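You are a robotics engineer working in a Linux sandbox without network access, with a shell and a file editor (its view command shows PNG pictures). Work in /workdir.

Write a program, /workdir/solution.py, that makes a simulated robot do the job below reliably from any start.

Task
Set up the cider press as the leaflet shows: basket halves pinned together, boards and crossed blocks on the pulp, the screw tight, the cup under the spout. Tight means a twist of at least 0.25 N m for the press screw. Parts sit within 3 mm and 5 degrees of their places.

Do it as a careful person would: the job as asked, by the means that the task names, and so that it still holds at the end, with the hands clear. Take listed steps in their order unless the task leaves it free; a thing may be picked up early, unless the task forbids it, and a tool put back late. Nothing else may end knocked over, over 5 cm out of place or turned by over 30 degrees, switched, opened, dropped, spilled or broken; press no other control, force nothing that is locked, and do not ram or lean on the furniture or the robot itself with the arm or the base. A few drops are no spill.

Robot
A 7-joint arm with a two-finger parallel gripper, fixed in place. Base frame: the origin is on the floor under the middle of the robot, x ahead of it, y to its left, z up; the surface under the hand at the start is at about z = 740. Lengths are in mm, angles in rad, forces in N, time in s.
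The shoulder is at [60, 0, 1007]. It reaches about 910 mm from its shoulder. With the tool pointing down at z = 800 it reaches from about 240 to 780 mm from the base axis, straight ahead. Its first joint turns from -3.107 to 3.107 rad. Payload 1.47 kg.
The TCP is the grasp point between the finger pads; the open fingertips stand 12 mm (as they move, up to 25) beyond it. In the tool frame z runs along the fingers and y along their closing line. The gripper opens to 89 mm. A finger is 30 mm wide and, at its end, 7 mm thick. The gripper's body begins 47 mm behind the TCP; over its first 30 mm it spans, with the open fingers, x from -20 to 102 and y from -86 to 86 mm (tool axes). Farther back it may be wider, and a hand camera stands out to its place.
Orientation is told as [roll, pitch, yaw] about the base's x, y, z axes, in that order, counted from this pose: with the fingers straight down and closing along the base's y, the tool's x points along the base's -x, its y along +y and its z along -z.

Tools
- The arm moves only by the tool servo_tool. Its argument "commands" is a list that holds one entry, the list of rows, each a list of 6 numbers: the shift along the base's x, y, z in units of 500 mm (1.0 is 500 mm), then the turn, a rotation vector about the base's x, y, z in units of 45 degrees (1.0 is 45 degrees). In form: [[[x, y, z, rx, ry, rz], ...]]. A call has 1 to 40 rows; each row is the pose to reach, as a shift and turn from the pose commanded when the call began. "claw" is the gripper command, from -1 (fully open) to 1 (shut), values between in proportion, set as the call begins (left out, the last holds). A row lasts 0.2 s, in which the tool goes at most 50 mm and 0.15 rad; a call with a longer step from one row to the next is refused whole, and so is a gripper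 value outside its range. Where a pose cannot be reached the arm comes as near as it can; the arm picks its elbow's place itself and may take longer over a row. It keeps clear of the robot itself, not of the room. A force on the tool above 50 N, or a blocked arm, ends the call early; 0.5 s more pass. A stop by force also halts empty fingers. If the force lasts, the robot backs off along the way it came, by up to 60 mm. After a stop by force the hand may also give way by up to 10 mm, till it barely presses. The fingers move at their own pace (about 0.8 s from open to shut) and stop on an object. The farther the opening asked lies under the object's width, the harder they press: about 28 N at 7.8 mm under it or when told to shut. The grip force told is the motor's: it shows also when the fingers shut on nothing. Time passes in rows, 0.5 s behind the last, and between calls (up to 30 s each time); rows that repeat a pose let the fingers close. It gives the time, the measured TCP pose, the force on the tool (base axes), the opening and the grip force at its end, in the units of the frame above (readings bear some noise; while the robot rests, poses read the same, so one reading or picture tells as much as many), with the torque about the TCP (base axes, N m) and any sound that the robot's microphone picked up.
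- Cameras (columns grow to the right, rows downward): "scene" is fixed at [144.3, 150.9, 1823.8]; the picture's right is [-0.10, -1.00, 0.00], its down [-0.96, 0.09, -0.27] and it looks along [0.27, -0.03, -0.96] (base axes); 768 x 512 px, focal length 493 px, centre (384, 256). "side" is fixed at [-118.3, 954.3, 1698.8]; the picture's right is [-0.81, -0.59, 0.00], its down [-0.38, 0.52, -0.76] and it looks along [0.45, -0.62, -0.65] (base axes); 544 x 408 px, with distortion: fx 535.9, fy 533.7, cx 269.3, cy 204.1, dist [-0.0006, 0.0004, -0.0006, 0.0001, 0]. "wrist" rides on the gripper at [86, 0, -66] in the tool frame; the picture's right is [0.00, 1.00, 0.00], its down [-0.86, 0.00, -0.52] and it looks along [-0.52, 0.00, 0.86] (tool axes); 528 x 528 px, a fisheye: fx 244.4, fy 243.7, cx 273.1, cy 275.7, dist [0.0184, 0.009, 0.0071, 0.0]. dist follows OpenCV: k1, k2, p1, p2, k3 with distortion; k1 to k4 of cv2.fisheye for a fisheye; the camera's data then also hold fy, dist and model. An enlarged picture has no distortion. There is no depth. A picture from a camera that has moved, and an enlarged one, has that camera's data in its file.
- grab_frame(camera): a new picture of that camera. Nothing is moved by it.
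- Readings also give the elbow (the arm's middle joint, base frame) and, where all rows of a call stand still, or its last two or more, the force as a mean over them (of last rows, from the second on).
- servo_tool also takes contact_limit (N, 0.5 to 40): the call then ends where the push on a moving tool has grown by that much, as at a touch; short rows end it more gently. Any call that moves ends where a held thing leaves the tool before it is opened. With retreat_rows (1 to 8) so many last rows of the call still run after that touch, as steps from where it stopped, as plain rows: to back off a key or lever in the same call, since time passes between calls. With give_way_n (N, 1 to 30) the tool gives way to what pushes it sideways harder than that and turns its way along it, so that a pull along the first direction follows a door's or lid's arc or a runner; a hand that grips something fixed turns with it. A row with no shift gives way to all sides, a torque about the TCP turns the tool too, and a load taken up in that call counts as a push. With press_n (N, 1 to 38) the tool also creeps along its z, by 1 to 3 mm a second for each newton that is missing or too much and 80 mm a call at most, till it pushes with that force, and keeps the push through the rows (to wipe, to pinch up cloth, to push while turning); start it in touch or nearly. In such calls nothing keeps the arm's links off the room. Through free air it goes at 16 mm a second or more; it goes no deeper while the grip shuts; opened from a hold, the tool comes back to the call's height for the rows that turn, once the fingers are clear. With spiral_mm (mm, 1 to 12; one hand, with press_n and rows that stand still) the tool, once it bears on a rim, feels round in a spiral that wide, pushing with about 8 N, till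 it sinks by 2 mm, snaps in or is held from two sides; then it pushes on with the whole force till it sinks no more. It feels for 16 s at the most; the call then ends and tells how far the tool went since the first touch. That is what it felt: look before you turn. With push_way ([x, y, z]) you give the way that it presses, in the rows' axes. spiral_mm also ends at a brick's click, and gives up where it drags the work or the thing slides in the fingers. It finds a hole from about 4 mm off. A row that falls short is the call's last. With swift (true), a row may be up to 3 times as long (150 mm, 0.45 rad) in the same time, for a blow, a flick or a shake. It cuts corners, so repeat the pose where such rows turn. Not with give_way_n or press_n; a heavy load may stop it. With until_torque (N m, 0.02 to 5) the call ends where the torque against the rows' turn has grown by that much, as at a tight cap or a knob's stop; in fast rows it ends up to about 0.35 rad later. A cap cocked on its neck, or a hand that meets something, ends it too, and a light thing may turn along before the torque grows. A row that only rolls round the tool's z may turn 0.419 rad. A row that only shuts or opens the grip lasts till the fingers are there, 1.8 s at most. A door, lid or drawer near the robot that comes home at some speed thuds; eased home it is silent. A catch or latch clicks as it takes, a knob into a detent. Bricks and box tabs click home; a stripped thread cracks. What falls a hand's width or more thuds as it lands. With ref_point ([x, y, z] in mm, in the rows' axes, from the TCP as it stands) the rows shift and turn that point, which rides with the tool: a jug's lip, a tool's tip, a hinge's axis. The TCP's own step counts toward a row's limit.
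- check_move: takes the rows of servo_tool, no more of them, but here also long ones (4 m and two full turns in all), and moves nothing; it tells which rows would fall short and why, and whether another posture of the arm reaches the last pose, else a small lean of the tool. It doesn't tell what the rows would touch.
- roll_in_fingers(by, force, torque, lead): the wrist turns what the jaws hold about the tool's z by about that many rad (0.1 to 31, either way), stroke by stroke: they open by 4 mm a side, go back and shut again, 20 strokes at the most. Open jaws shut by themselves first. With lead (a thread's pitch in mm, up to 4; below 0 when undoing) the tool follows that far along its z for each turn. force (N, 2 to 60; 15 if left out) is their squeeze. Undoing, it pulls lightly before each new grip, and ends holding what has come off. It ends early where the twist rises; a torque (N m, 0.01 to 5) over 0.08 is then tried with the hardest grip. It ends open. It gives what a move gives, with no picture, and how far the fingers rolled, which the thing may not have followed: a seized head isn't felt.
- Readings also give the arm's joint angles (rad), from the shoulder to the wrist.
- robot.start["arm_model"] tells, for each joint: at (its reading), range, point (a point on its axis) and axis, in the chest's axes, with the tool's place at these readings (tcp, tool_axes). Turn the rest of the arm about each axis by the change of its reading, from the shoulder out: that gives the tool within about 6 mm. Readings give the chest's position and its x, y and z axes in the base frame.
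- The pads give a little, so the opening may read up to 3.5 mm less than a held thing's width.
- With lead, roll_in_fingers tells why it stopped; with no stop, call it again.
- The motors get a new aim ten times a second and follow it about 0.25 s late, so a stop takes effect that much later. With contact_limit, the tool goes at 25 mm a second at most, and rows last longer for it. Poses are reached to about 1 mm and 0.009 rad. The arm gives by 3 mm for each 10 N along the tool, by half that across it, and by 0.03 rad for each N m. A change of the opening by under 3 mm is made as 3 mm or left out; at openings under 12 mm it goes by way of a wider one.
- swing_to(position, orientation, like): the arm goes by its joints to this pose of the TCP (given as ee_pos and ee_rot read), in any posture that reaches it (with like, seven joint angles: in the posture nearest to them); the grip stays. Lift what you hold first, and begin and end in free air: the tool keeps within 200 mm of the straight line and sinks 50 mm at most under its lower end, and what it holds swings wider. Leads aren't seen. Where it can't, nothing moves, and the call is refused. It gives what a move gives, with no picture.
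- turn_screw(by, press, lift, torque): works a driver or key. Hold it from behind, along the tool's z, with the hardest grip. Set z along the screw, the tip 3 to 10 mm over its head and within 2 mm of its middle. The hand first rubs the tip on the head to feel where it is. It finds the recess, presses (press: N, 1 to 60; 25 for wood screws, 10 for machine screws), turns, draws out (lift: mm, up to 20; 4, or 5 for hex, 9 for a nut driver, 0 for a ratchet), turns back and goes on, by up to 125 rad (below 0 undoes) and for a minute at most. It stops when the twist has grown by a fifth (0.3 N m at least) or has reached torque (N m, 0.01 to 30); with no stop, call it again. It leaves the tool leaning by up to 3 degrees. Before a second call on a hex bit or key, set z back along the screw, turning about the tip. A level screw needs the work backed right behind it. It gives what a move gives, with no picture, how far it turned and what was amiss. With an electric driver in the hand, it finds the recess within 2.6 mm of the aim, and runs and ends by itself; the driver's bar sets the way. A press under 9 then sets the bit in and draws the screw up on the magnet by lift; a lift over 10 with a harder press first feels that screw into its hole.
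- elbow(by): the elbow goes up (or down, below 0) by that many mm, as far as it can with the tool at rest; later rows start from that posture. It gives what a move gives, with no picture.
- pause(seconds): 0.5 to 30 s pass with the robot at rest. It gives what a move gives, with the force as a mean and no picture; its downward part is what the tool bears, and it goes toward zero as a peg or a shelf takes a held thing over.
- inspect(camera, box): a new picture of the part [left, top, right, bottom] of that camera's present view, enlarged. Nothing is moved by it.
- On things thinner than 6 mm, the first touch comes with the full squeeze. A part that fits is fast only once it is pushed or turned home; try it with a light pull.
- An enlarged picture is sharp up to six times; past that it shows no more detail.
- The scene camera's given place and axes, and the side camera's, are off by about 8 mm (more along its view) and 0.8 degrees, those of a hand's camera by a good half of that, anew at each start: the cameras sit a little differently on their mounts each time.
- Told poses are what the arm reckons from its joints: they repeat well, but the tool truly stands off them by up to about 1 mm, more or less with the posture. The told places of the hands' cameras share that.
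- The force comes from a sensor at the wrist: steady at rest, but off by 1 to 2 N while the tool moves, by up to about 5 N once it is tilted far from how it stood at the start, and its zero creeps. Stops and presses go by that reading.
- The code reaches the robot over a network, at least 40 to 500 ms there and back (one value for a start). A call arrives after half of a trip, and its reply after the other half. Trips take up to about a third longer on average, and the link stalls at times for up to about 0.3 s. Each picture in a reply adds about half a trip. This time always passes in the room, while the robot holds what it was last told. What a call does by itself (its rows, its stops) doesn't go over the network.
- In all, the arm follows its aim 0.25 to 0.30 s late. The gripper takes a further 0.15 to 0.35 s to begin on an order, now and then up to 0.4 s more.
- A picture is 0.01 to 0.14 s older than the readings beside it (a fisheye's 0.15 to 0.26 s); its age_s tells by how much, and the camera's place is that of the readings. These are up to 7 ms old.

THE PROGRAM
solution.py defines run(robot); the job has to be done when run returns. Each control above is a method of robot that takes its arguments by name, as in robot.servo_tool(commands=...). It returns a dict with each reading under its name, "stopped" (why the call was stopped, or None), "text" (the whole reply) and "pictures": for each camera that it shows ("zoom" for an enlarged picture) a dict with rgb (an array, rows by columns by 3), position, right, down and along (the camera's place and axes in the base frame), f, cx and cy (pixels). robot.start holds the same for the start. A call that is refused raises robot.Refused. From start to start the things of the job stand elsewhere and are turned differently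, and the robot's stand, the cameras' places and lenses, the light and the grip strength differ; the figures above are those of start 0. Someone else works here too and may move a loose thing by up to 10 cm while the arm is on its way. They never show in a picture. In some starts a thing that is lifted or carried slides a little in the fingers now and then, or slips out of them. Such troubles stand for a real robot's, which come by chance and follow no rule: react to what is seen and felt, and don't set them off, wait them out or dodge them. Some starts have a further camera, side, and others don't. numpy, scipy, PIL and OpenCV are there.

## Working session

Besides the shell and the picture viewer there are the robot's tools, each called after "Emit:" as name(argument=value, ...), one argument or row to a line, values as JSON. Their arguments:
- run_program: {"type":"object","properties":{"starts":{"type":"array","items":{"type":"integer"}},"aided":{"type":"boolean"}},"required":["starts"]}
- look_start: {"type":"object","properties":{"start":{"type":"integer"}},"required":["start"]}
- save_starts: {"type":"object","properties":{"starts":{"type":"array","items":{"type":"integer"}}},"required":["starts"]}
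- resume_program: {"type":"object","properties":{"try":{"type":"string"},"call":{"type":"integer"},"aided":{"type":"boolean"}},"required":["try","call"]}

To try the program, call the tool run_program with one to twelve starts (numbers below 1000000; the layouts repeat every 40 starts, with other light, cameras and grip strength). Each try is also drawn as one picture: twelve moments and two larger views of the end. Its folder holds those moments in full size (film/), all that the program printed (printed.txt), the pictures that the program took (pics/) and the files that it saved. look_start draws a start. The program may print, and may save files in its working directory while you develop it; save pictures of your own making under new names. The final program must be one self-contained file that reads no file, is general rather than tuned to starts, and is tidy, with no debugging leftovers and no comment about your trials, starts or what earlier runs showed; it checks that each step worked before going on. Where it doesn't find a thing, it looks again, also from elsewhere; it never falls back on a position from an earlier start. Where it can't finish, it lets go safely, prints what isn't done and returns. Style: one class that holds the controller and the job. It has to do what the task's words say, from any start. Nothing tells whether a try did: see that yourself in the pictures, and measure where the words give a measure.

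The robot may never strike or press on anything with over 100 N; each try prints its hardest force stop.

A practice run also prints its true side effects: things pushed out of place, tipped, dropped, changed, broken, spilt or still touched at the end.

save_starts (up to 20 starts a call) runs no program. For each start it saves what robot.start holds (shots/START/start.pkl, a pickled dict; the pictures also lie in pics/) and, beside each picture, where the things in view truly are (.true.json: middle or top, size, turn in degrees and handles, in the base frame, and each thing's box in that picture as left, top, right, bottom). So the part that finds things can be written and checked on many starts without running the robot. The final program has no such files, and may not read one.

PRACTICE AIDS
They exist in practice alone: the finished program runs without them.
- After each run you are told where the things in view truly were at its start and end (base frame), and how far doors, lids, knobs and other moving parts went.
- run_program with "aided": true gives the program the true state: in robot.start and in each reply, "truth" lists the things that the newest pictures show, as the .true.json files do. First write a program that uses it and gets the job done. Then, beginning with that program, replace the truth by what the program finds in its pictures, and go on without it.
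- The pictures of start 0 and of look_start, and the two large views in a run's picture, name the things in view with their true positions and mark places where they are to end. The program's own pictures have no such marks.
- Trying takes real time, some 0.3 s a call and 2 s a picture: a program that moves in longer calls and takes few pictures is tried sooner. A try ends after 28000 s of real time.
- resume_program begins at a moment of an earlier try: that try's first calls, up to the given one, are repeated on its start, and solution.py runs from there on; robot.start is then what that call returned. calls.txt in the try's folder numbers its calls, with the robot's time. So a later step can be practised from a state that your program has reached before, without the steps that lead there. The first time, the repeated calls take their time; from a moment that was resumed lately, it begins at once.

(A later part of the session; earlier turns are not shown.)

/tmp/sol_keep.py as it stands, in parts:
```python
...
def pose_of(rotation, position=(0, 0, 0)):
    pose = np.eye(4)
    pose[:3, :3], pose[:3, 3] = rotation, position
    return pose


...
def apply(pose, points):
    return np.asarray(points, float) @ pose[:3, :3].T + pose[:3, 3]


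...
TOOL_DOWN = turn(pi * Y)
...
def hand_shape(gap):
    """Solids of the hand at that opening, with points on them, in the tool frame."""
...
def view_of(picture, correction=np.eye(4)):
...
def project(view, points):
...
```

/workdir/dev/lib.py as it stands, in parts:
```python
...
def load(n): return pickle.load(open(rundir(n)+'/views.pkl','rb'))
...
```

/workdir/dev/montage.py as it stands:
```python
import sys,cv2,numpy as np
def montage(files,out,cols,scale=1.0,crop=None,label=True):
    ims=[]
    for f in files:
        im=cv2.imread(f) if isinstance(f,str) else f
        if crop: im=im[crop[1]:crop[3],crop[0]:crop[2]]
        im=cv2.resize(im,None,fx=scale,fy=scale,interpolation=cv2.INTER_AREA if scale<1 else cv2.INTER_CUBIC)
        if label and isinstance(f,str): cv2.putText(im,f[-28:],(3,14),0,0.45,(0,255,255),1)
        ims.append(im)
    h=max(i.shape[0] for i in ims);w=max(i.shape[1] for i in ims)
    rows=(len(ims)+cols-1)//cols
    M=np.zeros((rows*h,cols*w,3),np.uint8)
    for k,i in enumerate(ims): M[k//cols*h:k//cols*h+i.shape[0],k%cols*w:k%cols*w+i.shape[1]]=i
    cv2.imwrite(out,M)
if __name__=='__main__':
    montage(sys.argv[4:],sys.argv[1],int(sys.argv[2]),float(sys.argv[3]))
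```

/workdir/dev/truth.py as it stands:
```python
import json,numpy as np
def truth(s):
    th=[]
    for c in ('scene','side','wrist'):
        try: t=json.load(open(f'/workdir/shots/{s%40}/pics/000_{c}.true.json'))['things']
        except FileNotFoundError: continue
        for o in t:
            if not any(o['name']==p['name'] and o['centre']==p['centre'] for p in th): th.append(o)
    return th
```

```bash
cd /workdir; sed -n 195,246p src/2_shapes.py; cat src/4_parts.py
```

```text
    """How far the fingertips stand beyond the TCP at that opening."""
    return np.sqrt(55 ** 2 - (gap / 2 - 8.93) ** 2) - 30.04


@lru_cache(maxsize=None)
def hand_shape(gap):
    """Solids of the hand at that opening, with points on them, in the tool frame."""
    tip, half = fingertip(gap), gap / 2
    finger = [(-15, 15, half, half + 7, tip - 11, tip, 5), (-15, 15, half, half + 11, tip - 40, tip - 11, 7),
              (-13, 13, half + 2, half + 20, tip - 52, tip - 40, 9), (-13, 13, half + 2, half + 34, -60, tip - 52, 10),
              (-13, 13, 30, 51 + 0.4 * gap, -100, -50, 14)]
    boxes = finger + [(x0, x1, -y1, -y0, z0, z1, step) for x0, x1, y0, y1, z0, z1, step in finger]
    boxes += [(-21, 21, -47, 47, -80, -47, 12), (-39, 39, -50, 50, -150, -80, 17)]
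    unseen = [(-58, -39, -22, 22, -140, -95, 17), (70, 104, -16, 16, -92, -60, 12), (39, 80, -6, 6, -135, -85, 14)]
    hand = joined(*[solid(oblong(*b[:4]), *b[4:6]) for b in boxes])
    hand.boxes = [np.array(list(product(b[:2], b[2:4], b[4:6]))) for b in boxes]
    points = []
    for *sides, step in boxes + unseen:
        low, high = np.reshape(sides, (3, 2)).T
        grid = np.array(list(product(*[np.linspace(a, b, int((b - a) / step) + 2) for a, b in zip(low, high)])))
        points.append(grid[(np.isclose(grid, low) | np.isclose(grid, high)).any(axis=1)])
    hand.points = np.vstack(points)
    hand.margins = 8 * ramp(hand.points[:, 2], -10, -80)
    return hand


def depth_outside(points, solids):
    """How far each point lies outside the nearest solid, at least; negative inside."""
    columns = np.vstack([points.T, np.ones(len(points))]).astype(np.float32)
    return np.min([(np.float32(planes) @ columns).max(axis=0) for planes in solids], axis=0)


def hidden(points, eye, solids):
    """Which points the solids hide from the eye."""
    if not solids or not len(points):
        return np.zeros(len(points), bool)
    starts = np.cumsum([0] + [len(s) for s in solids[:-1]])
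    planes = np.vstack(solids)
    here = planes[:, :3] @ points.T + planes[:, 3:] + 0.4
    rise = (planes[:, :3] @ eye + planes[:, 3] + 0.4)[:, None] - here + 1e-9
    crossing = -here / rise
    enters = np.maximum.reduceat(np.where(rise < 0, crossing, 0), starts)
    leaves = np.minimum.reduceat(np.where(rise < 0, 1, crossing), starts)
    return (np.maximum(enters, 0) < np.minimum(leaves, 1)).any(axis=0)


STAVE_PITCH = radians(17.66)
EYES = [(12.1, -83, 98), (12.1, 83, 98)]
SHAPES = {"stand": stand_shape(), "basket half": basket_shape(), "pin": pin_shape(), "rack": rack_shape(),
          "board": board_shape(), "block": block_shape(), "disc": disc_shape(), "cup": cup_shape(),
          "screw": screw_shape(), "bench": bench_shape(), "leaflet": leaflet_shape()}


# ---------------------------------------------------------------- the parts, their grips and their places

def pinches(point, heading, width, floor=None, leans=(0, 15, 30, 45), cost=0.0, plays=(10, 6)):
    """Grips about a point, closing across the heading and leaning about their closing line.

    The fingertips go down to the floor height, or 12 mm past the point where none is given.
    """
    grips = []
    for flip, lean, play in product((0, pi), radians(sorted({*leans, *(-a for a in leans)})), plays):
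        depth = 12 if floor is None else (point[2] - floor - 15 * abs(np.sin(lean))) / np.cos(lean)
        tool = shift(*point) @ turn((heading + flip) * Z) @ turn(lean * Y) @ TOOL_DOWN
        grips.append(Record(tool=tool @ shift(z=depth - fingertip(width)), width=width, opening=width + play,
                            cost=cost + abs(lean) + abs(10 - play) / 5))
    return grips


def grips_around(pose, point, closing, width, cost=0.0):
    """Grips from above and from the sides on one handhold of a thing that lies anyhow."""
    closing = pose[:3, :3] @ closing
    if abs(closing[2]) > 0.9:
        return []
    down, depths = unit(closing[2] * closing - Z), (4.5, 8) if width == 11 else (-2, 3, 9, 15)
    frame = inv(pose) @ pose_of(np.c_[np.cross(closing, down), closing, down], apply(pose, point))
    return [Record(tool=frame @ turn(flip * Z) @ turn(lean * Y) @ shift(aside, 0, depth - fingertip(width)),
                   width=width, opening=min(width + 11, 88.5),
                   cost=cost + abs(lean) / 2 + (15 - depth + abs(aside)) / 8)
            for flip, lean, aside, depth in product((0, pi), radians(range(-63, 64, 9)), (-9, 0, 9), depths)]


def grips_of(thing, anyhow=False):
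    """Ways to take a thing, as tool poses in its own frame: the exact ones, or any that hold it."""
    kind, headings = thing.kind, np.arange(6) * pi / 6
    if anyhow or toppled(thing):
        options = [grips_around(thing.pose, *hold) for hold in HANDHOLDS[kind]]
    elif kind == "basket half":
        options = [pinches(apply(turn(a * Z), [66.8, 0, z]), a + pi / 2, 13, floor, [lean], cost + 0.6 * abs(a), (11, 16))
                   for a in np.arange(-4, 5) * STAVE_PITCH for lean, z, floor, cost in WALL_GRIPS]
    elif kind == "pin":
        options = [pinches([0, 0, 21], heading, width, 15.5, leans, cost + steep)
                   for heading, width, cost in ((pi / 2, 12, 0), (0, 26, 0.5))
                   for leans, steep in (((0, 10, 20), 0), ((30, 40), 2.5))]
    elif kind == "board":
        options = [pinches([30, y, 20], pi / 2, 14, 13.7, cost=abs(y) / 30) for y in (0, -15, 15)]
        options.append(pinches([30, 0, 21], 0, 80, 14.5, cost=2.0, plays=[9]))
    elif kind == "block":
        options = [pinches([0, y, 11], pi / 2, 22, 2.5, cost=abs(y) / 20) for y in (0, -12, 12, -24, 24, -36, 36)]
        options.append(pinches([0, 0, 12], 0, 84, 4, cost=4.5, plays=[5]))
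    elif kind == "disc":
        options = [pinches([0, 0, 14], a, 32, 7.5, (0, 15, 30), plays=[10]) for a in headings]
    elif kind == "cup":
        options = [pinches([0, 0, 40], a, 56, leans=(0, 15, 30), plays=[10]) for a in headings]
        options += [pinches(apply(turn(a * Z), [24, 0, z]), a + pi / 2, 8, floor, [lean], 1.0, [play])
                    for a in np.arange(12) * pi / 6 for lean, z, floor, play in CUP_GRIPS]
    elif upright(thing.pose):
        options = [[grip for grip in pinches([0, 0, 115], a, 54, plays=[14]) if grip.tool[2, 0] < 0.01]
                   for a in headings]
    else:
        level = np.arctan2(*thing.pose[2, 1::-1])
        knob = pinches([0, 0, 114.5], level, 54, leans=range(0, 91, 10), plays=(14, 9))
        options = [[grip for grip in knob if grip.tool[2, 0] < 0.01],
                   pinches([0, 0, 72], level, 11, leans=range(70, 121, 10), plays=[14])]
        options += [grips_around(thing.pose, z * Z, unit(np.cross(thing.pose[2, :3], Z)), 11, 3.0) for z in (45, 70)]
    return [grip for option in options for grip in option]


def upright(pose):
    return pose[2, 2] > 0.95


def toppled(thing):
    return thing.pose[2, 2] < -0.5 if thing.kind == "screw" else not upright(thing.pose)


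def flat_view(tools):
    """The cost of a low camera, from which a thing's place is seen less exactly."""
    return 1.5 * ramp(tools[..., 2, :3] @ CAMERA_MOUNT[:3, 3], 62, 10)


def prong_side(grip):
    """Toward which end of a pin the camera sits in that grip."""
    return np.copysign(1, (grip.tool @ CAMERA_MOUNT)[1, 3])


def place(x, y, z, yaw=0.0):
    return Record(pose=shift(x, y, z) @ turn(yaw * Z), thing=None, tries=0)


def spins(count):
    return [turn(2 * pi * k / count * Z) for k in range(count)]


def among(thing, things):
    return any(thing is other for other in things)


def extent(thing):
    return apply(thing.pose, points_of(SHAPES[thing.kind]))


def clearance(thing, other):
    return depth_outside(extent(thing), obstacle(SHAPES[other.kind], other.pose).solids).min()


def displacement(thing, pose):
    """How far the thing's points lie from where they would be at that pose, at the most."""
    points = points_of(SHAPES[thing.kind])
    if thing.kind == "screw":
        points = points * Z
    return norm(apply(pose, points) - apply(thing.pose, points), axis=1).max()


PARTS = {"rack": 1, "basket half": 2, "board": 2, "disc": 1, "cup": 1, "block": 4, "pin": 2, "screw": 1}
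ROUND = ("disc", "cup")
MIDDLES = {kind: points_of(SHAPES[kind]).mean(axis=0) for kind in PARTS}
# For each kind: into how many turns it looks the same, and the offsets from its place by which it comes in.
SYMMETRY = {"basket half": 1, "pin": 2, "board": 1, "block": 2, "disc": 12, "screw": 12, "cup": 12, "rack": 2}
WAY_IN = {"basket half": [(0, 0, 128), (0, 0, 22)], "pin": [(0, 0, 52)],
          "board": [(-2, 0, 47), (-2, 0, 39), (-2, 0, 22), (0.4, 0, 14)], "block": [(0, 0, 45), (0, 0, 12)],
          "disc": [(0, 0, 40), (0, 0, 12)], "screw": [(0, 0, 103), (0, 0, 87)],
          "cup": [(24, 0, 70), (24, 0, 4), (0, 0, 4)]}
CUP_FROM_THE_SIDE = [[(0, y, 70), (0, y, 4), (0, 0, 4)] for y in (-55, 55)]
SEARCH = np.array([(0, 0, 0), (0, 0, 0), (1.8, 0, 0), (-1.5, 0, 0), (0.4, 1.4, 0), (0.4, -1.4, 0),
                   (3.4, 0, 0), (-3, 0, 0), (1, 3, 0), (1, -3, 0)])
# Lean, height, fingertip height and cost of grips whose pads span two staves of the basket, and touch no third.
# In the last two a half hangs askew.
WALL_GRIPS = [(0, 100, 84, 0), (15, 101, 84, 0), (30, 104.5, 84, 0), (40, 108.6, 88, 2), (50, 111.5, 90, 4)]
CUP_GRIPS = [(0, 44, 32, 11), (18, 44, 32, 11), (29, 50, 34, 8)]
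# Where a toppled thing can be pinched (point, closing line, width), and the tilt from which it falls upright.
RADIALS = [turn(k * pi / 6 * Z)[:3, 0] for k in range(12)]
STAVES = [turn((k - 4.5) * STAVE_PITCH * Z)[:3, 0] for k in range(10)]
HANDHOLDS = {"basket half": [(67 * r + z * Z, r, 13) for r in STAVES for z in (8, 102)]
             + [(67 * r + 55 * Z, r, 10) for r in STAVES[::9]],
             "pin": [((x, 0, 21), Y, 26) for x in (-0.6, 2)] + [((0, y, 21), X, 12) for y in (-5, 5)],
             "board": [((30, y, 20), X, 14) for y in (-25, 0, 25)] + [((30, y, 6), X, 57) for y in (-14, 14)]
             + [((30, 0, 20), Y, 80)] + [((48 * r + 6 * Z), Z, 12) for r in STAVES[::3]],
             "block": [((0, 0, 10), Y, 84)] + [((0, y, 10), *side) for y in (-32, 0, 32) for side in ((X, 22), (Z, 20))],
             "disc": [hold for r in RADIALS[:6] for hold in ((3 * Z, r, 83), (13 * Z, r, 32))]
             + [(33 * r + 3 * Z, Z, 6) for r in RADIALS],
             "cup": [(z * Z, r, 55) for r in RADIALS[:6] for z in (12, 26, 40)],
             "screw": [(z * Z, r, 11) for r in RADIALS[:6] for z in (20, 50, 72)]}
TIPPING = {"basket half": 20, "board": 75, "block": 20, "disc": 75, "cup": 40}
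LOOKALIKES = {"basket half": [turn(k * STAVE_PITCH * Z) @ flip for k in (-1, 0, 1)
                              for flip in (np.eye(4), shift(z=109.6) @ turn(pi * X))],
              "block": [shift(-10, 0, 10) @ turn(pi / 2 * Y)], "cup": [shift(z=53.5) @ turn(pi * X)],
              "screw": spins(18)[1:3]}
HAND_OUTLINE = hull(np.minimum(hand_shape(10).points, [999, 999, 12])).corners
HAND_BODY = np.array([[*corner, 1] for corner in HAND_OUTLINE if corner[2] < -30])
UPRIGHT_REACH = 645
TOLERANCE = 1.8
TIGHT_TIP = 148.5
PIN_LEAN = radians(14)
HALF_LEAN = radians(7.5)
LYING_SCREW = shift(z=6.1) @ turn(radians(78.7) * Y)


def leaflet_steps():
    """The places of the parts in the stand's frame, in the leaflet's order."""
    return [("basket half", [place(-0.2, 0, 84), place(0.2, 0, 84, pi)]),
            ("pin", [place(0, y, 182, pi / 2) for y in (-83, 83)]),
            ("board", [place(0.4, 0, 159), place(-0.4, 0, 159, pi)]),
            ("block", [place(0, y, 185, pi / 2) for y in (-26, 26)]),
            ("block", [place(x, 0, 205) for x in (-26, 26)]),
            ("disc", [place(0, 0, 225)]),
            ("screw", [place(0, 0, 162)]),
            ("cup", [place(135, 0, 16)])]


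def obstacle(form, pose):
    """A shape's solids where it stands, with a ball around them."""
    middle = (form.corners.min(axis=0) + form.corners.max(axis=0)) / 2
    return Record(solids=[planes @ inv(pose) for planes in form.solids], middle=apply(pose, middle),
                  radius=1.1 * norm(form.corners - middle, axis=1).max())


def resting(kind, up):
    """The pose in which a thing lies over the origin on the plane z = 0, with that direction of its own up."""
    pose = turn(-np.arccos(np.clip(up[2], -1, 1)) * Y) @ turn(-np.arctan2(up[1], up[0]) * Z)
    return shift(*-apply(pose, MIDDLES[kind])[:2], -apply(pose, SHAPES[kind].corners)[:, 2].min()) @ pose


def directions(kind):
    """Directions in a thing's frame, spread over all the ways in which it can be tipped."""
    ups = []
    for tilt in np.linspace(0, pi, 11):
        count = 1 if SYMMETRY[kind] > 2 else max(1, 2 * round(10 * np.sin(tilt) / SYMMETRY[kind]))
        ups += [(turn(2 * pi * k / count / SYMMETRY[kind] * Z) @ turn(tilt * Y))[:3, 2] for k in range(count)]
    return ups


def ways_to_rest(thing):
    """Poses over the origin in which a thing may be let go: as it is to lie, or nearer to that than it is."""
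    if thing.kind == "screw":
        return [LYING_SCREW @ turn((pi - np.arctan2(*thing.pose[2, 1::-1])) * Z) @ spin
                for spin in spins(12 if toppled(thing) else 1)]
    if thing.kind == "pin":
        return [resting("pin", up) for up in (X, -X, unit(X + Y), unit(X - Y), unit(Y - X), -unit(X + Y))]
    ups = [up for up in directions(thing.kind) if up[2] > np.cos(radians(TIPPING[thing.kind] * toppled(thing) + 1))]
    arched = thing.kind == "basket half" and thing.pose[2, 0] > -0.5 and toppled(thing)
    if arched or thing.kind in ("basket half", "cup") and thing.pose[2, 2] < -0.5:
        ups.append(-X)
    return [turn(-np.arctan2(up[1], up[0]) * Z).T @ resting(thing.kind, up) @ spin
            for up in ups for spin in spins(SYMMETRY[thing.kind])]


def settled(kind, pose):
    """The pose, set level and onto the bench where it is nearly so. A block is the same upside down."""
    middle = shift(*MIDDLES[kind])
    if kind == "block" and pose[2, 2] < 0:
        pose = pose @ middle @ turn(pi * Y) @ inv(middle)
    if pose[2, 2] > np.cos(radians(3.5)):
        pose = shift(*apply(pose, MIDDLES[kind])) @ turn(np.arctan2(pose[1, 0], pose[0, 0]) * Z) @ inv(middle)
    lowest = apply(pose, SHAPES[kind].corners)[:, 2].min()
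    return shift(z=(BENCH_Z - lowest) * (lowest < BENCH_Z + 2.5)) @ pose


def paced(poses, step):
    """Poses along a chain, at most a step apart, closer together toward both ends."""
    lengths = [max(way / step, angle / min(0.14, step / 150)) for way, angle in map(apart, poses, poses[1:])]
    marks = np.cumsum([0, *lengths]) + 1e-9 * np.arange(len(poses))
    shares = np.linspace(0, 1, int(1.5 * marks[-1]) + 2)[1:]
    at = np.interp(marks[-1] * (shares - np.sin(2 * pi * shares) / (4 * pi)), marks, np.arange(len(poses)))
    first = np.minimum(at.astype(int), len(poses) - 2)
    return [between(poses[k], poses[k + 1], share) for k, share in zip(first, at - first)]
```

```bash
cd /workdir; cat > solution.py <<'EOF'
import numpy as np, pickle
def run(robot):
    out = []
    def shot(name):
        s = robot.grab_frame(camera="scene")
        p = s["pictures"]["scene"]
        r = robot.pause(seconds=0.5)
        d = np.array(r["ee_pos"]) + [-50, 0, 0] - p["position"]
        u = p["cx"] + p["f"] * d @ p["right"] / (d @ p["along"]); v = p["cy"] + p["f"] * d @ p["down"] / (d @ p["along"])
        z = robot.inspect(camera="scene", box=[int(u - 85), int(v - 85), int(u + 85), int(v + 85)])
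        out.append((name, z["pictures"]["zoom"], r["ee_pos"], r["ee_rot"], r["finger_gap"]))
    robot.swing_to(position=[560, 120, 1200], orientation=[0, -1.5707 + 0.3, 0])
    for claw in (-1, -0.2, 0.48, 0.75):
        robot.servo_tool(commands=[[[0] * 6] * 5], claw=claw)
        shot(claw)
    pickle.dump(out, open("hand.pkl", "wb"))
EOF
cat dev/lib.py | head -60
```

```text
import sys,pickle,time,glob; sys.path.insert(0,'/workdir/dev')
for _f in sorted(glob.glob('/workdir/src/[1-5]_*.py'))+['/workdir/dev/hook.py']: exec(compile(open(_f).read(),_f,'exec'))
from truth import truth
from montage import montage
def dbg(*a):
    if VERBOSE: print(*[round(float(x), 2) if isinstance(x, (float, np.floating)) else x for x in a])
VERBOSE=True
def checkpoint(job): pass
def cand(*a): pass
NAMES=_NAMES
def true_pose(o):
    k=NAMES.get(o['name']); c=o['centre']; y=radians(o['yaw'])
    off={'stand':(-90,30,84.5),'basket half':(90,38.5,55),'board':(90,31,13),'block':(0,0,10),'disc':(0,0,9),'pin':(0,0,2),'cup':(0,0,26),'rack':(0,0,20),'screw':(0,0,61.5)}[k]
    return k,shift(*c)@turn((y+radians(off[0]))*Z)@shift(-off[1],0,-off[2])
def add_hand(v,gap):
    tool=v.told@inv(CAMERA_MOUNT); h=hand_shape(round(gap)); v.hand=moved(tool,h).solids; v.hand_corners=[apply(tool,c) for c in h.boxes]
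    return v
def rundir(n):
    a,_,b=str(n).partition('_'); return glob.glob(f'/workdir/runs/{int(a):03d}_'+(f'start{b}' if b else '*'))[0]
def load(n): return pickle.load(open(rundir(n)+'/views.pkl','rb'))
def mkview(d,corr=None):
    v=add_hand(view_of({**d['picture'],'rgb':cv2.imdecode(d['rgb'],1)},d['correction'] if corr is None else corr),d['gap']); v.call=d['call']; v.things=d['things']; return v
def draw(v,items,scale=1,rgb=None):
    im=np.clip(v.image**2-10,0,255).astype(np.uint8)[:,:,::-1]; im=cv2.resize(im,None,fx=scale,fy=scale,interpolation=cv2.INTER_CUBIC).copy()
    for form,pose,col,*oth in items:
        e=visible_edges(v,form,pose,oth[0] if oth else [])
        for p in (project(v,apply(pose,e[:,:3]))+.5)*scale-.5: cv2.circle(im,(int(p[0]*16),int(p[1]*16)),8,col,-1,cv2.LINE_AA,4)
    if hasattr(v,'call'): cv2.putText(im,str(v.call),(3,16),0,0.6,(0,255,255),1)
    return im
def state(n,c=None):
    S=pickle.load(open(rundir(n)+'/states.pkl','rb')); job=CiderPress.__new__(CiderPress); job.__dict__.update(pickle.loads(S[c or max(S)])[0]); return job
MID=_MID
def posture(*a): pass
```

Emit:
run_program(
  starts=[0],
  aided=true,
)

```text
start 0: the program ran to its end; ended at 21 s after 17 calls; force stops 0; side effects: none; picture: runs/029_start0/film.png
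truly, at the start (base frame, mm): press stand middle [441.0, 106.0, 824.0], turned -90.0 degrees; basket half middle [553.0, 370.0, 795.0], turned -90.0 degrees; pressing board middle [441.0, 405.0, 753.0], turned -133.0 degrees; basket half middle [679.0, -233.0, 795.0], turned -64.0 degrees; pressing board middle [516.0, -227.0, 753.0], turned 152.0 degrees; pressing block middle [259.0, 143.0, 750.0], turned -165.0 degrees; pressing block middle [305.0, 283.0, 750.0], turned -133.0 degrees; pressing block middle [321.0, 364.0, 750.0], turned -67.0 degrees; pressing block middle [274.0, 458.0, 750.0], turned -12.0 degrees; thrust disc middle [436.0, -90.0, 749.0], turned -27.0 degrees; locking pin middle [296.0, -62.0, 782.0], turned -86.0 degrees; locking pin middle [300.0, -117.0, 782.0], turned -86.0 degrees; juice cup middle [403.0, 288.0, 766.0], turned -169.0 degrees; press screw middle [315.0, -277.0, 758.0], turned 84.0 degrees; pin rack middle [301.0, -127.0, 760.0], turned -86.0 degrees
truly, at the end (base frame, mm): press stand middle [441.0, 106.0, 824.0], turned -90.0 degrees; basket half middle [553.0, 370.0, 795.0], turned -90.0 degrees; pressing board middle [441.0, 405.0, 753.0], turned -133.0 degrees; basket half middle [679.0, -233.0, 795.0], turned -64.0 degrees; pressing board middle [516.0, -227.0, 753.0], turned 152.0 degrees; pressing block middle [259.0, 143.0, 750.0], turned -165.0 degrees; pressing block middle [305.0, 283.0, 750.0], turned -133.0 degrees; pressing block middle [321.0, 364.0, 750.0], turned -67.0 degrees; pressing block middle [274.0, 458.0, 750.0], turned -12.0 degrees; thrust disc middle [436.0, -90.0, 749.0], turned -27.0 degrees; locking pin middle [296.0, -62.0, 782.0], turned -86.0 degrees; locking pin middle [300.0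, -117.0, 782.0], turned -86.0 degrees; juice cup middle [403.0, 288.0, 766.0], turned -169.0 degrees; press screw middle [315.0, -277.0, 758.0], turned 84.0 degrees; leaflet middle [715.0, 287.0, 873.0], turned -93.0 degrees
```

```bash
cd /workdir; cat > /tmp/h.py <<'EOF'
import sys; sys.path.insert(0,'/workdir/dev')
from lib import *
D=pickle.load(open('/workdir/runs/029_start0/hand.pkl','rb'))
ims=[]
for name,p,pos,rot,gap in D:
    v=view_of(p); tool=pose_of(Rotation.from_euler("xyz",rot).as_matrix(),pos)@TOOL_DOWN
    im=p['rgb'][:,:,::-1].copy(); im=np.clip(255*(im/255.)**0.6,0,255).astype(np.uint8)
    h=hand_shape(round(gap)); print(gap,im.shape)
    # align by hand offset
    off=np.array([float(sys.argv[1]),float(sys.argv[2])]) if len(sys.argv)>2 else 0
    for c in h.boxes:
        q=project(v,apply(tool,c))+off
        cv2.polylines(im,[cv2.convexHull(q.astype(np.int32))],True,(0,255,0),1)
    q=project(v,apply(tool,np.array([[0,y,z] for y in range(-100,101,10) for z in range(-120,21,20)])))+off
    for a in q: cv2.circle(im,(int(a[0]),int(a[1])),1,(0,0,255),-1)
    ims.append(im)
im=np.vstack([np.hstack(ims[:2]),np.hstack(ims[2:])]); cv2.imwrite('/tmp/m1.png',im); print(im.shape)
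EOF
export OMP_NUM_THREADS=1; python3 /tmp/h.py
```

```text
88.8 (512, 768, 3)
52.8 (512, 768, 3)
22.8 (512, 768, 3)
10.8 (512, 768, 3)
(1024, 1536, 3)
```

View /tmp/m1.png

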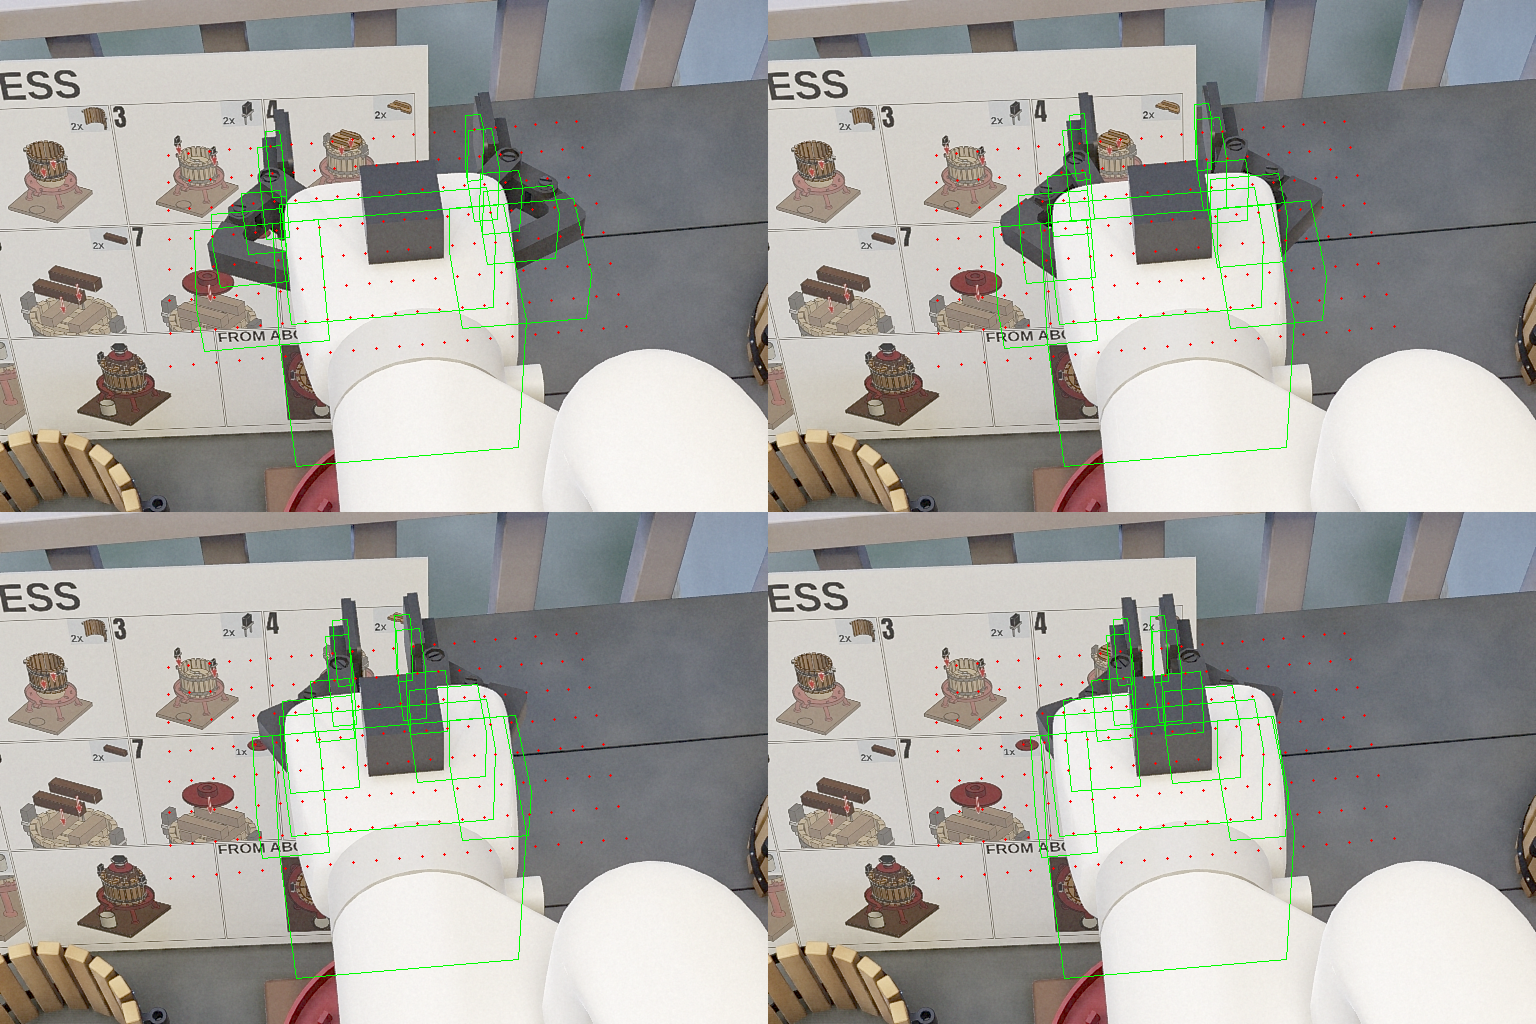

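```bash
cd /workdir; export OMP_NUM_THREADS=1; python3 /tmp/h.py 11 -22; python3 -c "
import cv2,numpy as np
im=cv2.imread('/tmp/m1.png'); a=[im[y+60:y+330,x+180:x+620] for y in (0,512) for x in (0,768)]
cv2.imwrite('/tmp/m1.png',cv2.resize(np.vstack([np.hstack(a[:2]),np.hstack(a[2:])]),None,fx=1.5,fy=1.5,interpolation=cv2.INTER_CUBIC))"
```

```text
88.8 (512, 768, 3)
52.8 (512, 768, 3)
22.8 (512, 768, 3)
10.8 (512, 768, 3)
(1024, 1536, 3)
```

View /tmp/m1.png

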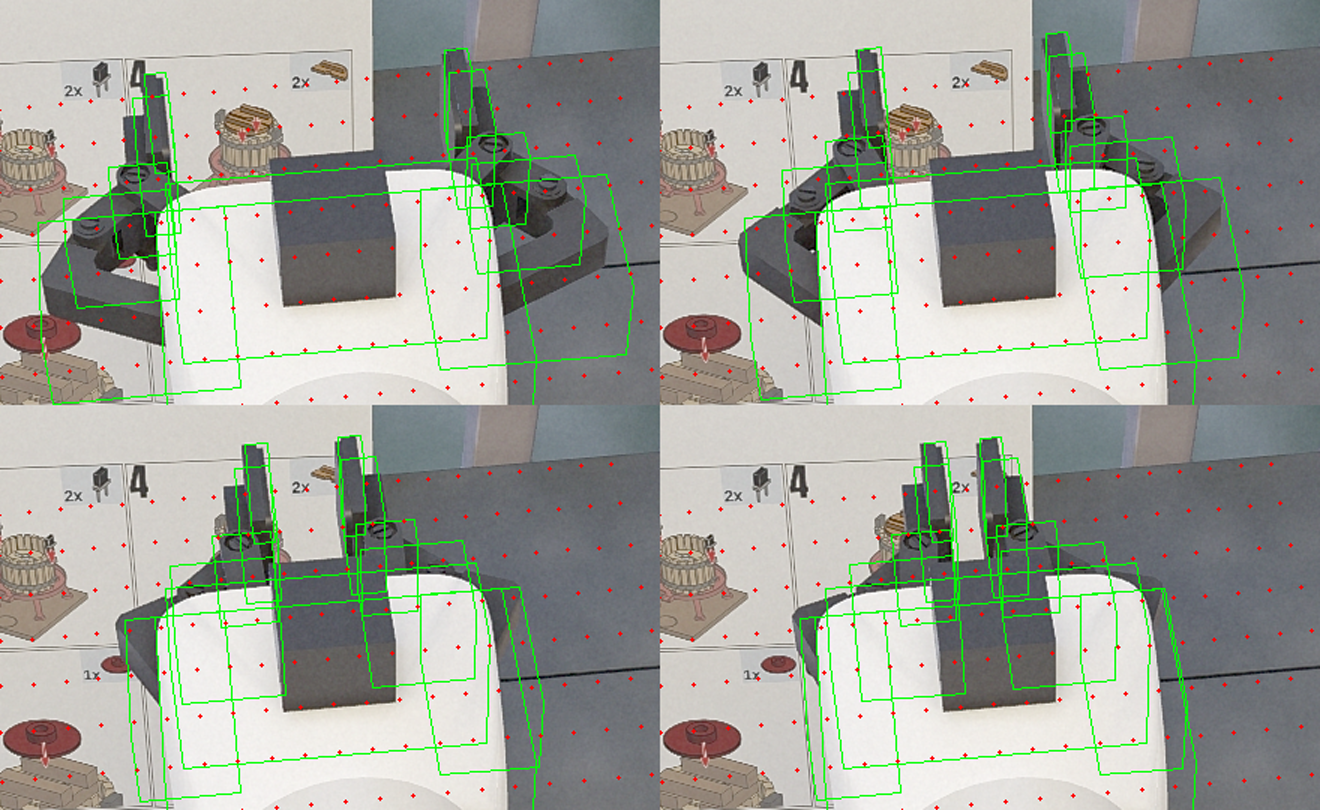

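```bash
cd /workdir; grep -n "stop\|SETBACK\|grip screw" runs/027_start58/dbg.txt | tail -22 | head -9 | cut -c1-200; echo; grep -n "stop\|SETBACK\|ELBOW" runs/027_start53/dbg.txt | tail -8 | head -4| cut -c1-260; cat dev/plansim.py | head -70
```

```text
30: 66    stop stopped in row 12: the force on the tool changed b of 12 [-1.4 0.1 -0.9 | -0.1 -0.0 -0.2] [-0.8  0.3  0.6]
231:375 grip screw [-9.9 -17.1 76.9 | 39.6 -68.5 50.6] 22 7.38 to [540.0 -181.3 746.1 | -69.7 44.1 53.7] 
234:383    stop stopped in row 7: the force on the tool changed by of 8 [-0.7 -0.9 -7.5 | 0.2 -0.0 0.1] [-0.3 -0.1  0. ]
235:383 SETBACK the fingers met something on their way to the screw
244:388 grip screw [-17.7 -10.2 80.9 | 54.9 14.7 -141.1] 22 11.55 to [496.6 -163.4 746.1 | -44.7 65.2 17.7] 
245:391    stop None of 21 [-4.4 5.6 -2.2 | 1.9 0.4 -2.1] [ 5.1 19.7  7.9]
246:393    stop stopped in row 2: the force on the tool passed its of 4 [-71.8 -27.2 -24.9 | 2.3 0.5 -1.6] [-2.   7.1  0.9]
247:393 SETBACK the arm was stopped on its way
248:395    stop None of 4 [2.9 12.3 5.8 | 1.0 0.9 -0.9] [  9.4  26.8 -12.1]

63:107    stop stopped in row 2: the arm was blocked (arm near th of 8 [0.2 -0.1 34.9 | 0.1 -0.0 -0.0] [ 0.5 -0.6  0.3]
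64:108    ELBOW 6 [ 1.9   1.12 -0.07  0.97 -1.16  1.41  2.13] want [ 1.86  1.12  0.    0.96 -1.22  1.44  2.14]
65:108    stop stopped in row 1: the arm was blocked (arm near th of 23 [100.2 -118.6 8.3 | -16.7 57.4 77.5] [ 0.3 -0.7  0.5]
66:108 SETBACK the arm was stopped on its way
import sys; sys.path.insert(0,'/workdir/dev'); import lib; from lib import *
lib.VERBOSE=False
W=pickle.load(open('/workdir/dev/worlds.pkl','rb'))
def world(s):
    st=pickle.load(open(f'/workdir/shots/{s}/start.pkl','rb')); job=CiderPress(Record(start=st)); w=W[s]
    job.stand=Record(kind='stand',pose=w['stand'],seated=True); job.furniture=job.furniture+w['furniture'][2:]; job.bench=w['bench']
    job.things=[Record(kind=k,pose=p,seated=False) for k,p in w['things']]
    return job
def lean(t): return round(np.degrees(np.arccos(min(1,-t[2,2]))))
def why(job,t,spots):
    import collections
    names=['floor','col','wall','leaf','leaf2','stand']+[x.kind for x in job.things]; G=grips_of(t); obs=job.obstacles()
    tools=[t.pose@g.tool for g in G]; j,s=job.inverse([shift(*job.way_out(t)[-1])@a if b==35 else a@shift(z=-b) for a in tools for b in(0,35,70)]); j=j.reshape(-1,3,7); ok=np.isfinite(s.reshape(-1,3).max(axis=1))
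    R=[(job.room(j[k],G[k].opening,obs).min(axis=0),k) for k in np.flatnonzero(ok)]; R.sort(key=lambda r:-r[0].min()); good=[k for r,k in R if r.min()>.3]
    msg=f'   {t.kind} r={norm(t.pose[:2,3]-[60,0]):.0f} grips {len(G)} reach {ok.sum()} free {len(good)} '
    if not good: return msg+str([(lean(G[k].tool),{n:round(v) for n,v in zip(names,r) if v<.3}) for r,k in R[:4]])
    names=['floor','col','wall','leaf','leaf2','stand']+[x.kind for x in job.things if x is not t]; obs=job.obstacles(t); n=SYMMETRY[t.kind]; P=[]
    for sp in spots:
        pr=[(k,turn(2*pi*i/n*Z)) for k in good for i in range(n)]; ways=[(0,0,0),*WAY_IN[t.kind]]
        j,s=job.inverse([job.stand.pose@shift(*w)@sp.pose@a@G[k].tool for k,a in pr for w in ways]); j=j.reshape(len(pr),-1,7); ok=np.isfinite(s.reshape(len(pr),-1).max(axis=1))
        P+=[(job.room(j[i],G[pr[i][0]].width+7,obs).min(axis=0),pr[i][0]) for i in np.flatnonzero(ok)[:400]]
    P.sort(key=lambda r:-r[0].min())
    return msg+f'leans {sorted({lean(G[k].tool) for k in good})} put reach {len(P)} '+str([(lean(G[k].tool),{n:round(v) for n,v in zip(names,r) if v<.3}) for r,k in P[:3]])
def apply_plan(job,p,out):
    out.append((f'{p.thing.kind[:3]}{p.cost:.1f}/' if p.cost>3.2 or p.thing.kind=='screw' else '')+str(lean(p.grip.tool))+('' if p.spot else 'STAGE'))
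    p.thing.pose=shift(z=-13.5*bool(p.spot and p.thing.kind=='screw'))@p.target
    if p.spot: p.spot.thing=p.thing
if __name__=='__main__':
  for s in (map(int,sys.argv[1:]) if len(sys.argv)>1 else range(40)):
    job=world(s); job.ahead=job.stand.pose[:3,0]*np.sign(job.stand.pose[:3,0]@(job.stand.pose[:3,3]-job.base)); job.open_air=job.stand.pose[:3,3]-100*job.ahead; job.mark_work_area(); out=[]; notes=[]; t0=time.time()
    job.plan_ahead()
    for t in job.in_the_way:
        p=job.stopover(t); out.append('early-'+t.kind)
        if np.isfinite(p.cost): apply_plan(job,p,out)
        else: out.append('FAIL')
    if job.nearer: job.stand.pose=job.nearer.pose; job.nearer=None; out.append('PULL')
    for kind,spots in job.steps:
        for it in range(5):
            loose=job.loose(kind); free=[p for p in spots if p.thing is None]
            if not free or not loose: break
            try: apply_plan(job,job.choose(kind,free),out)
            except Setback:
                out.append(kind[:3].upper()+':XXX'); notes.append(why(job,loose[0],free)); loose[0].pose=job.stand.pose@free[0].pose; loose[0].seated=True; free[0].thing=loose[0]
    print(s,' '.join(out),f't{time.time()-t0:.0f}',*['\n'+n for n in notes],flush=True)
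```

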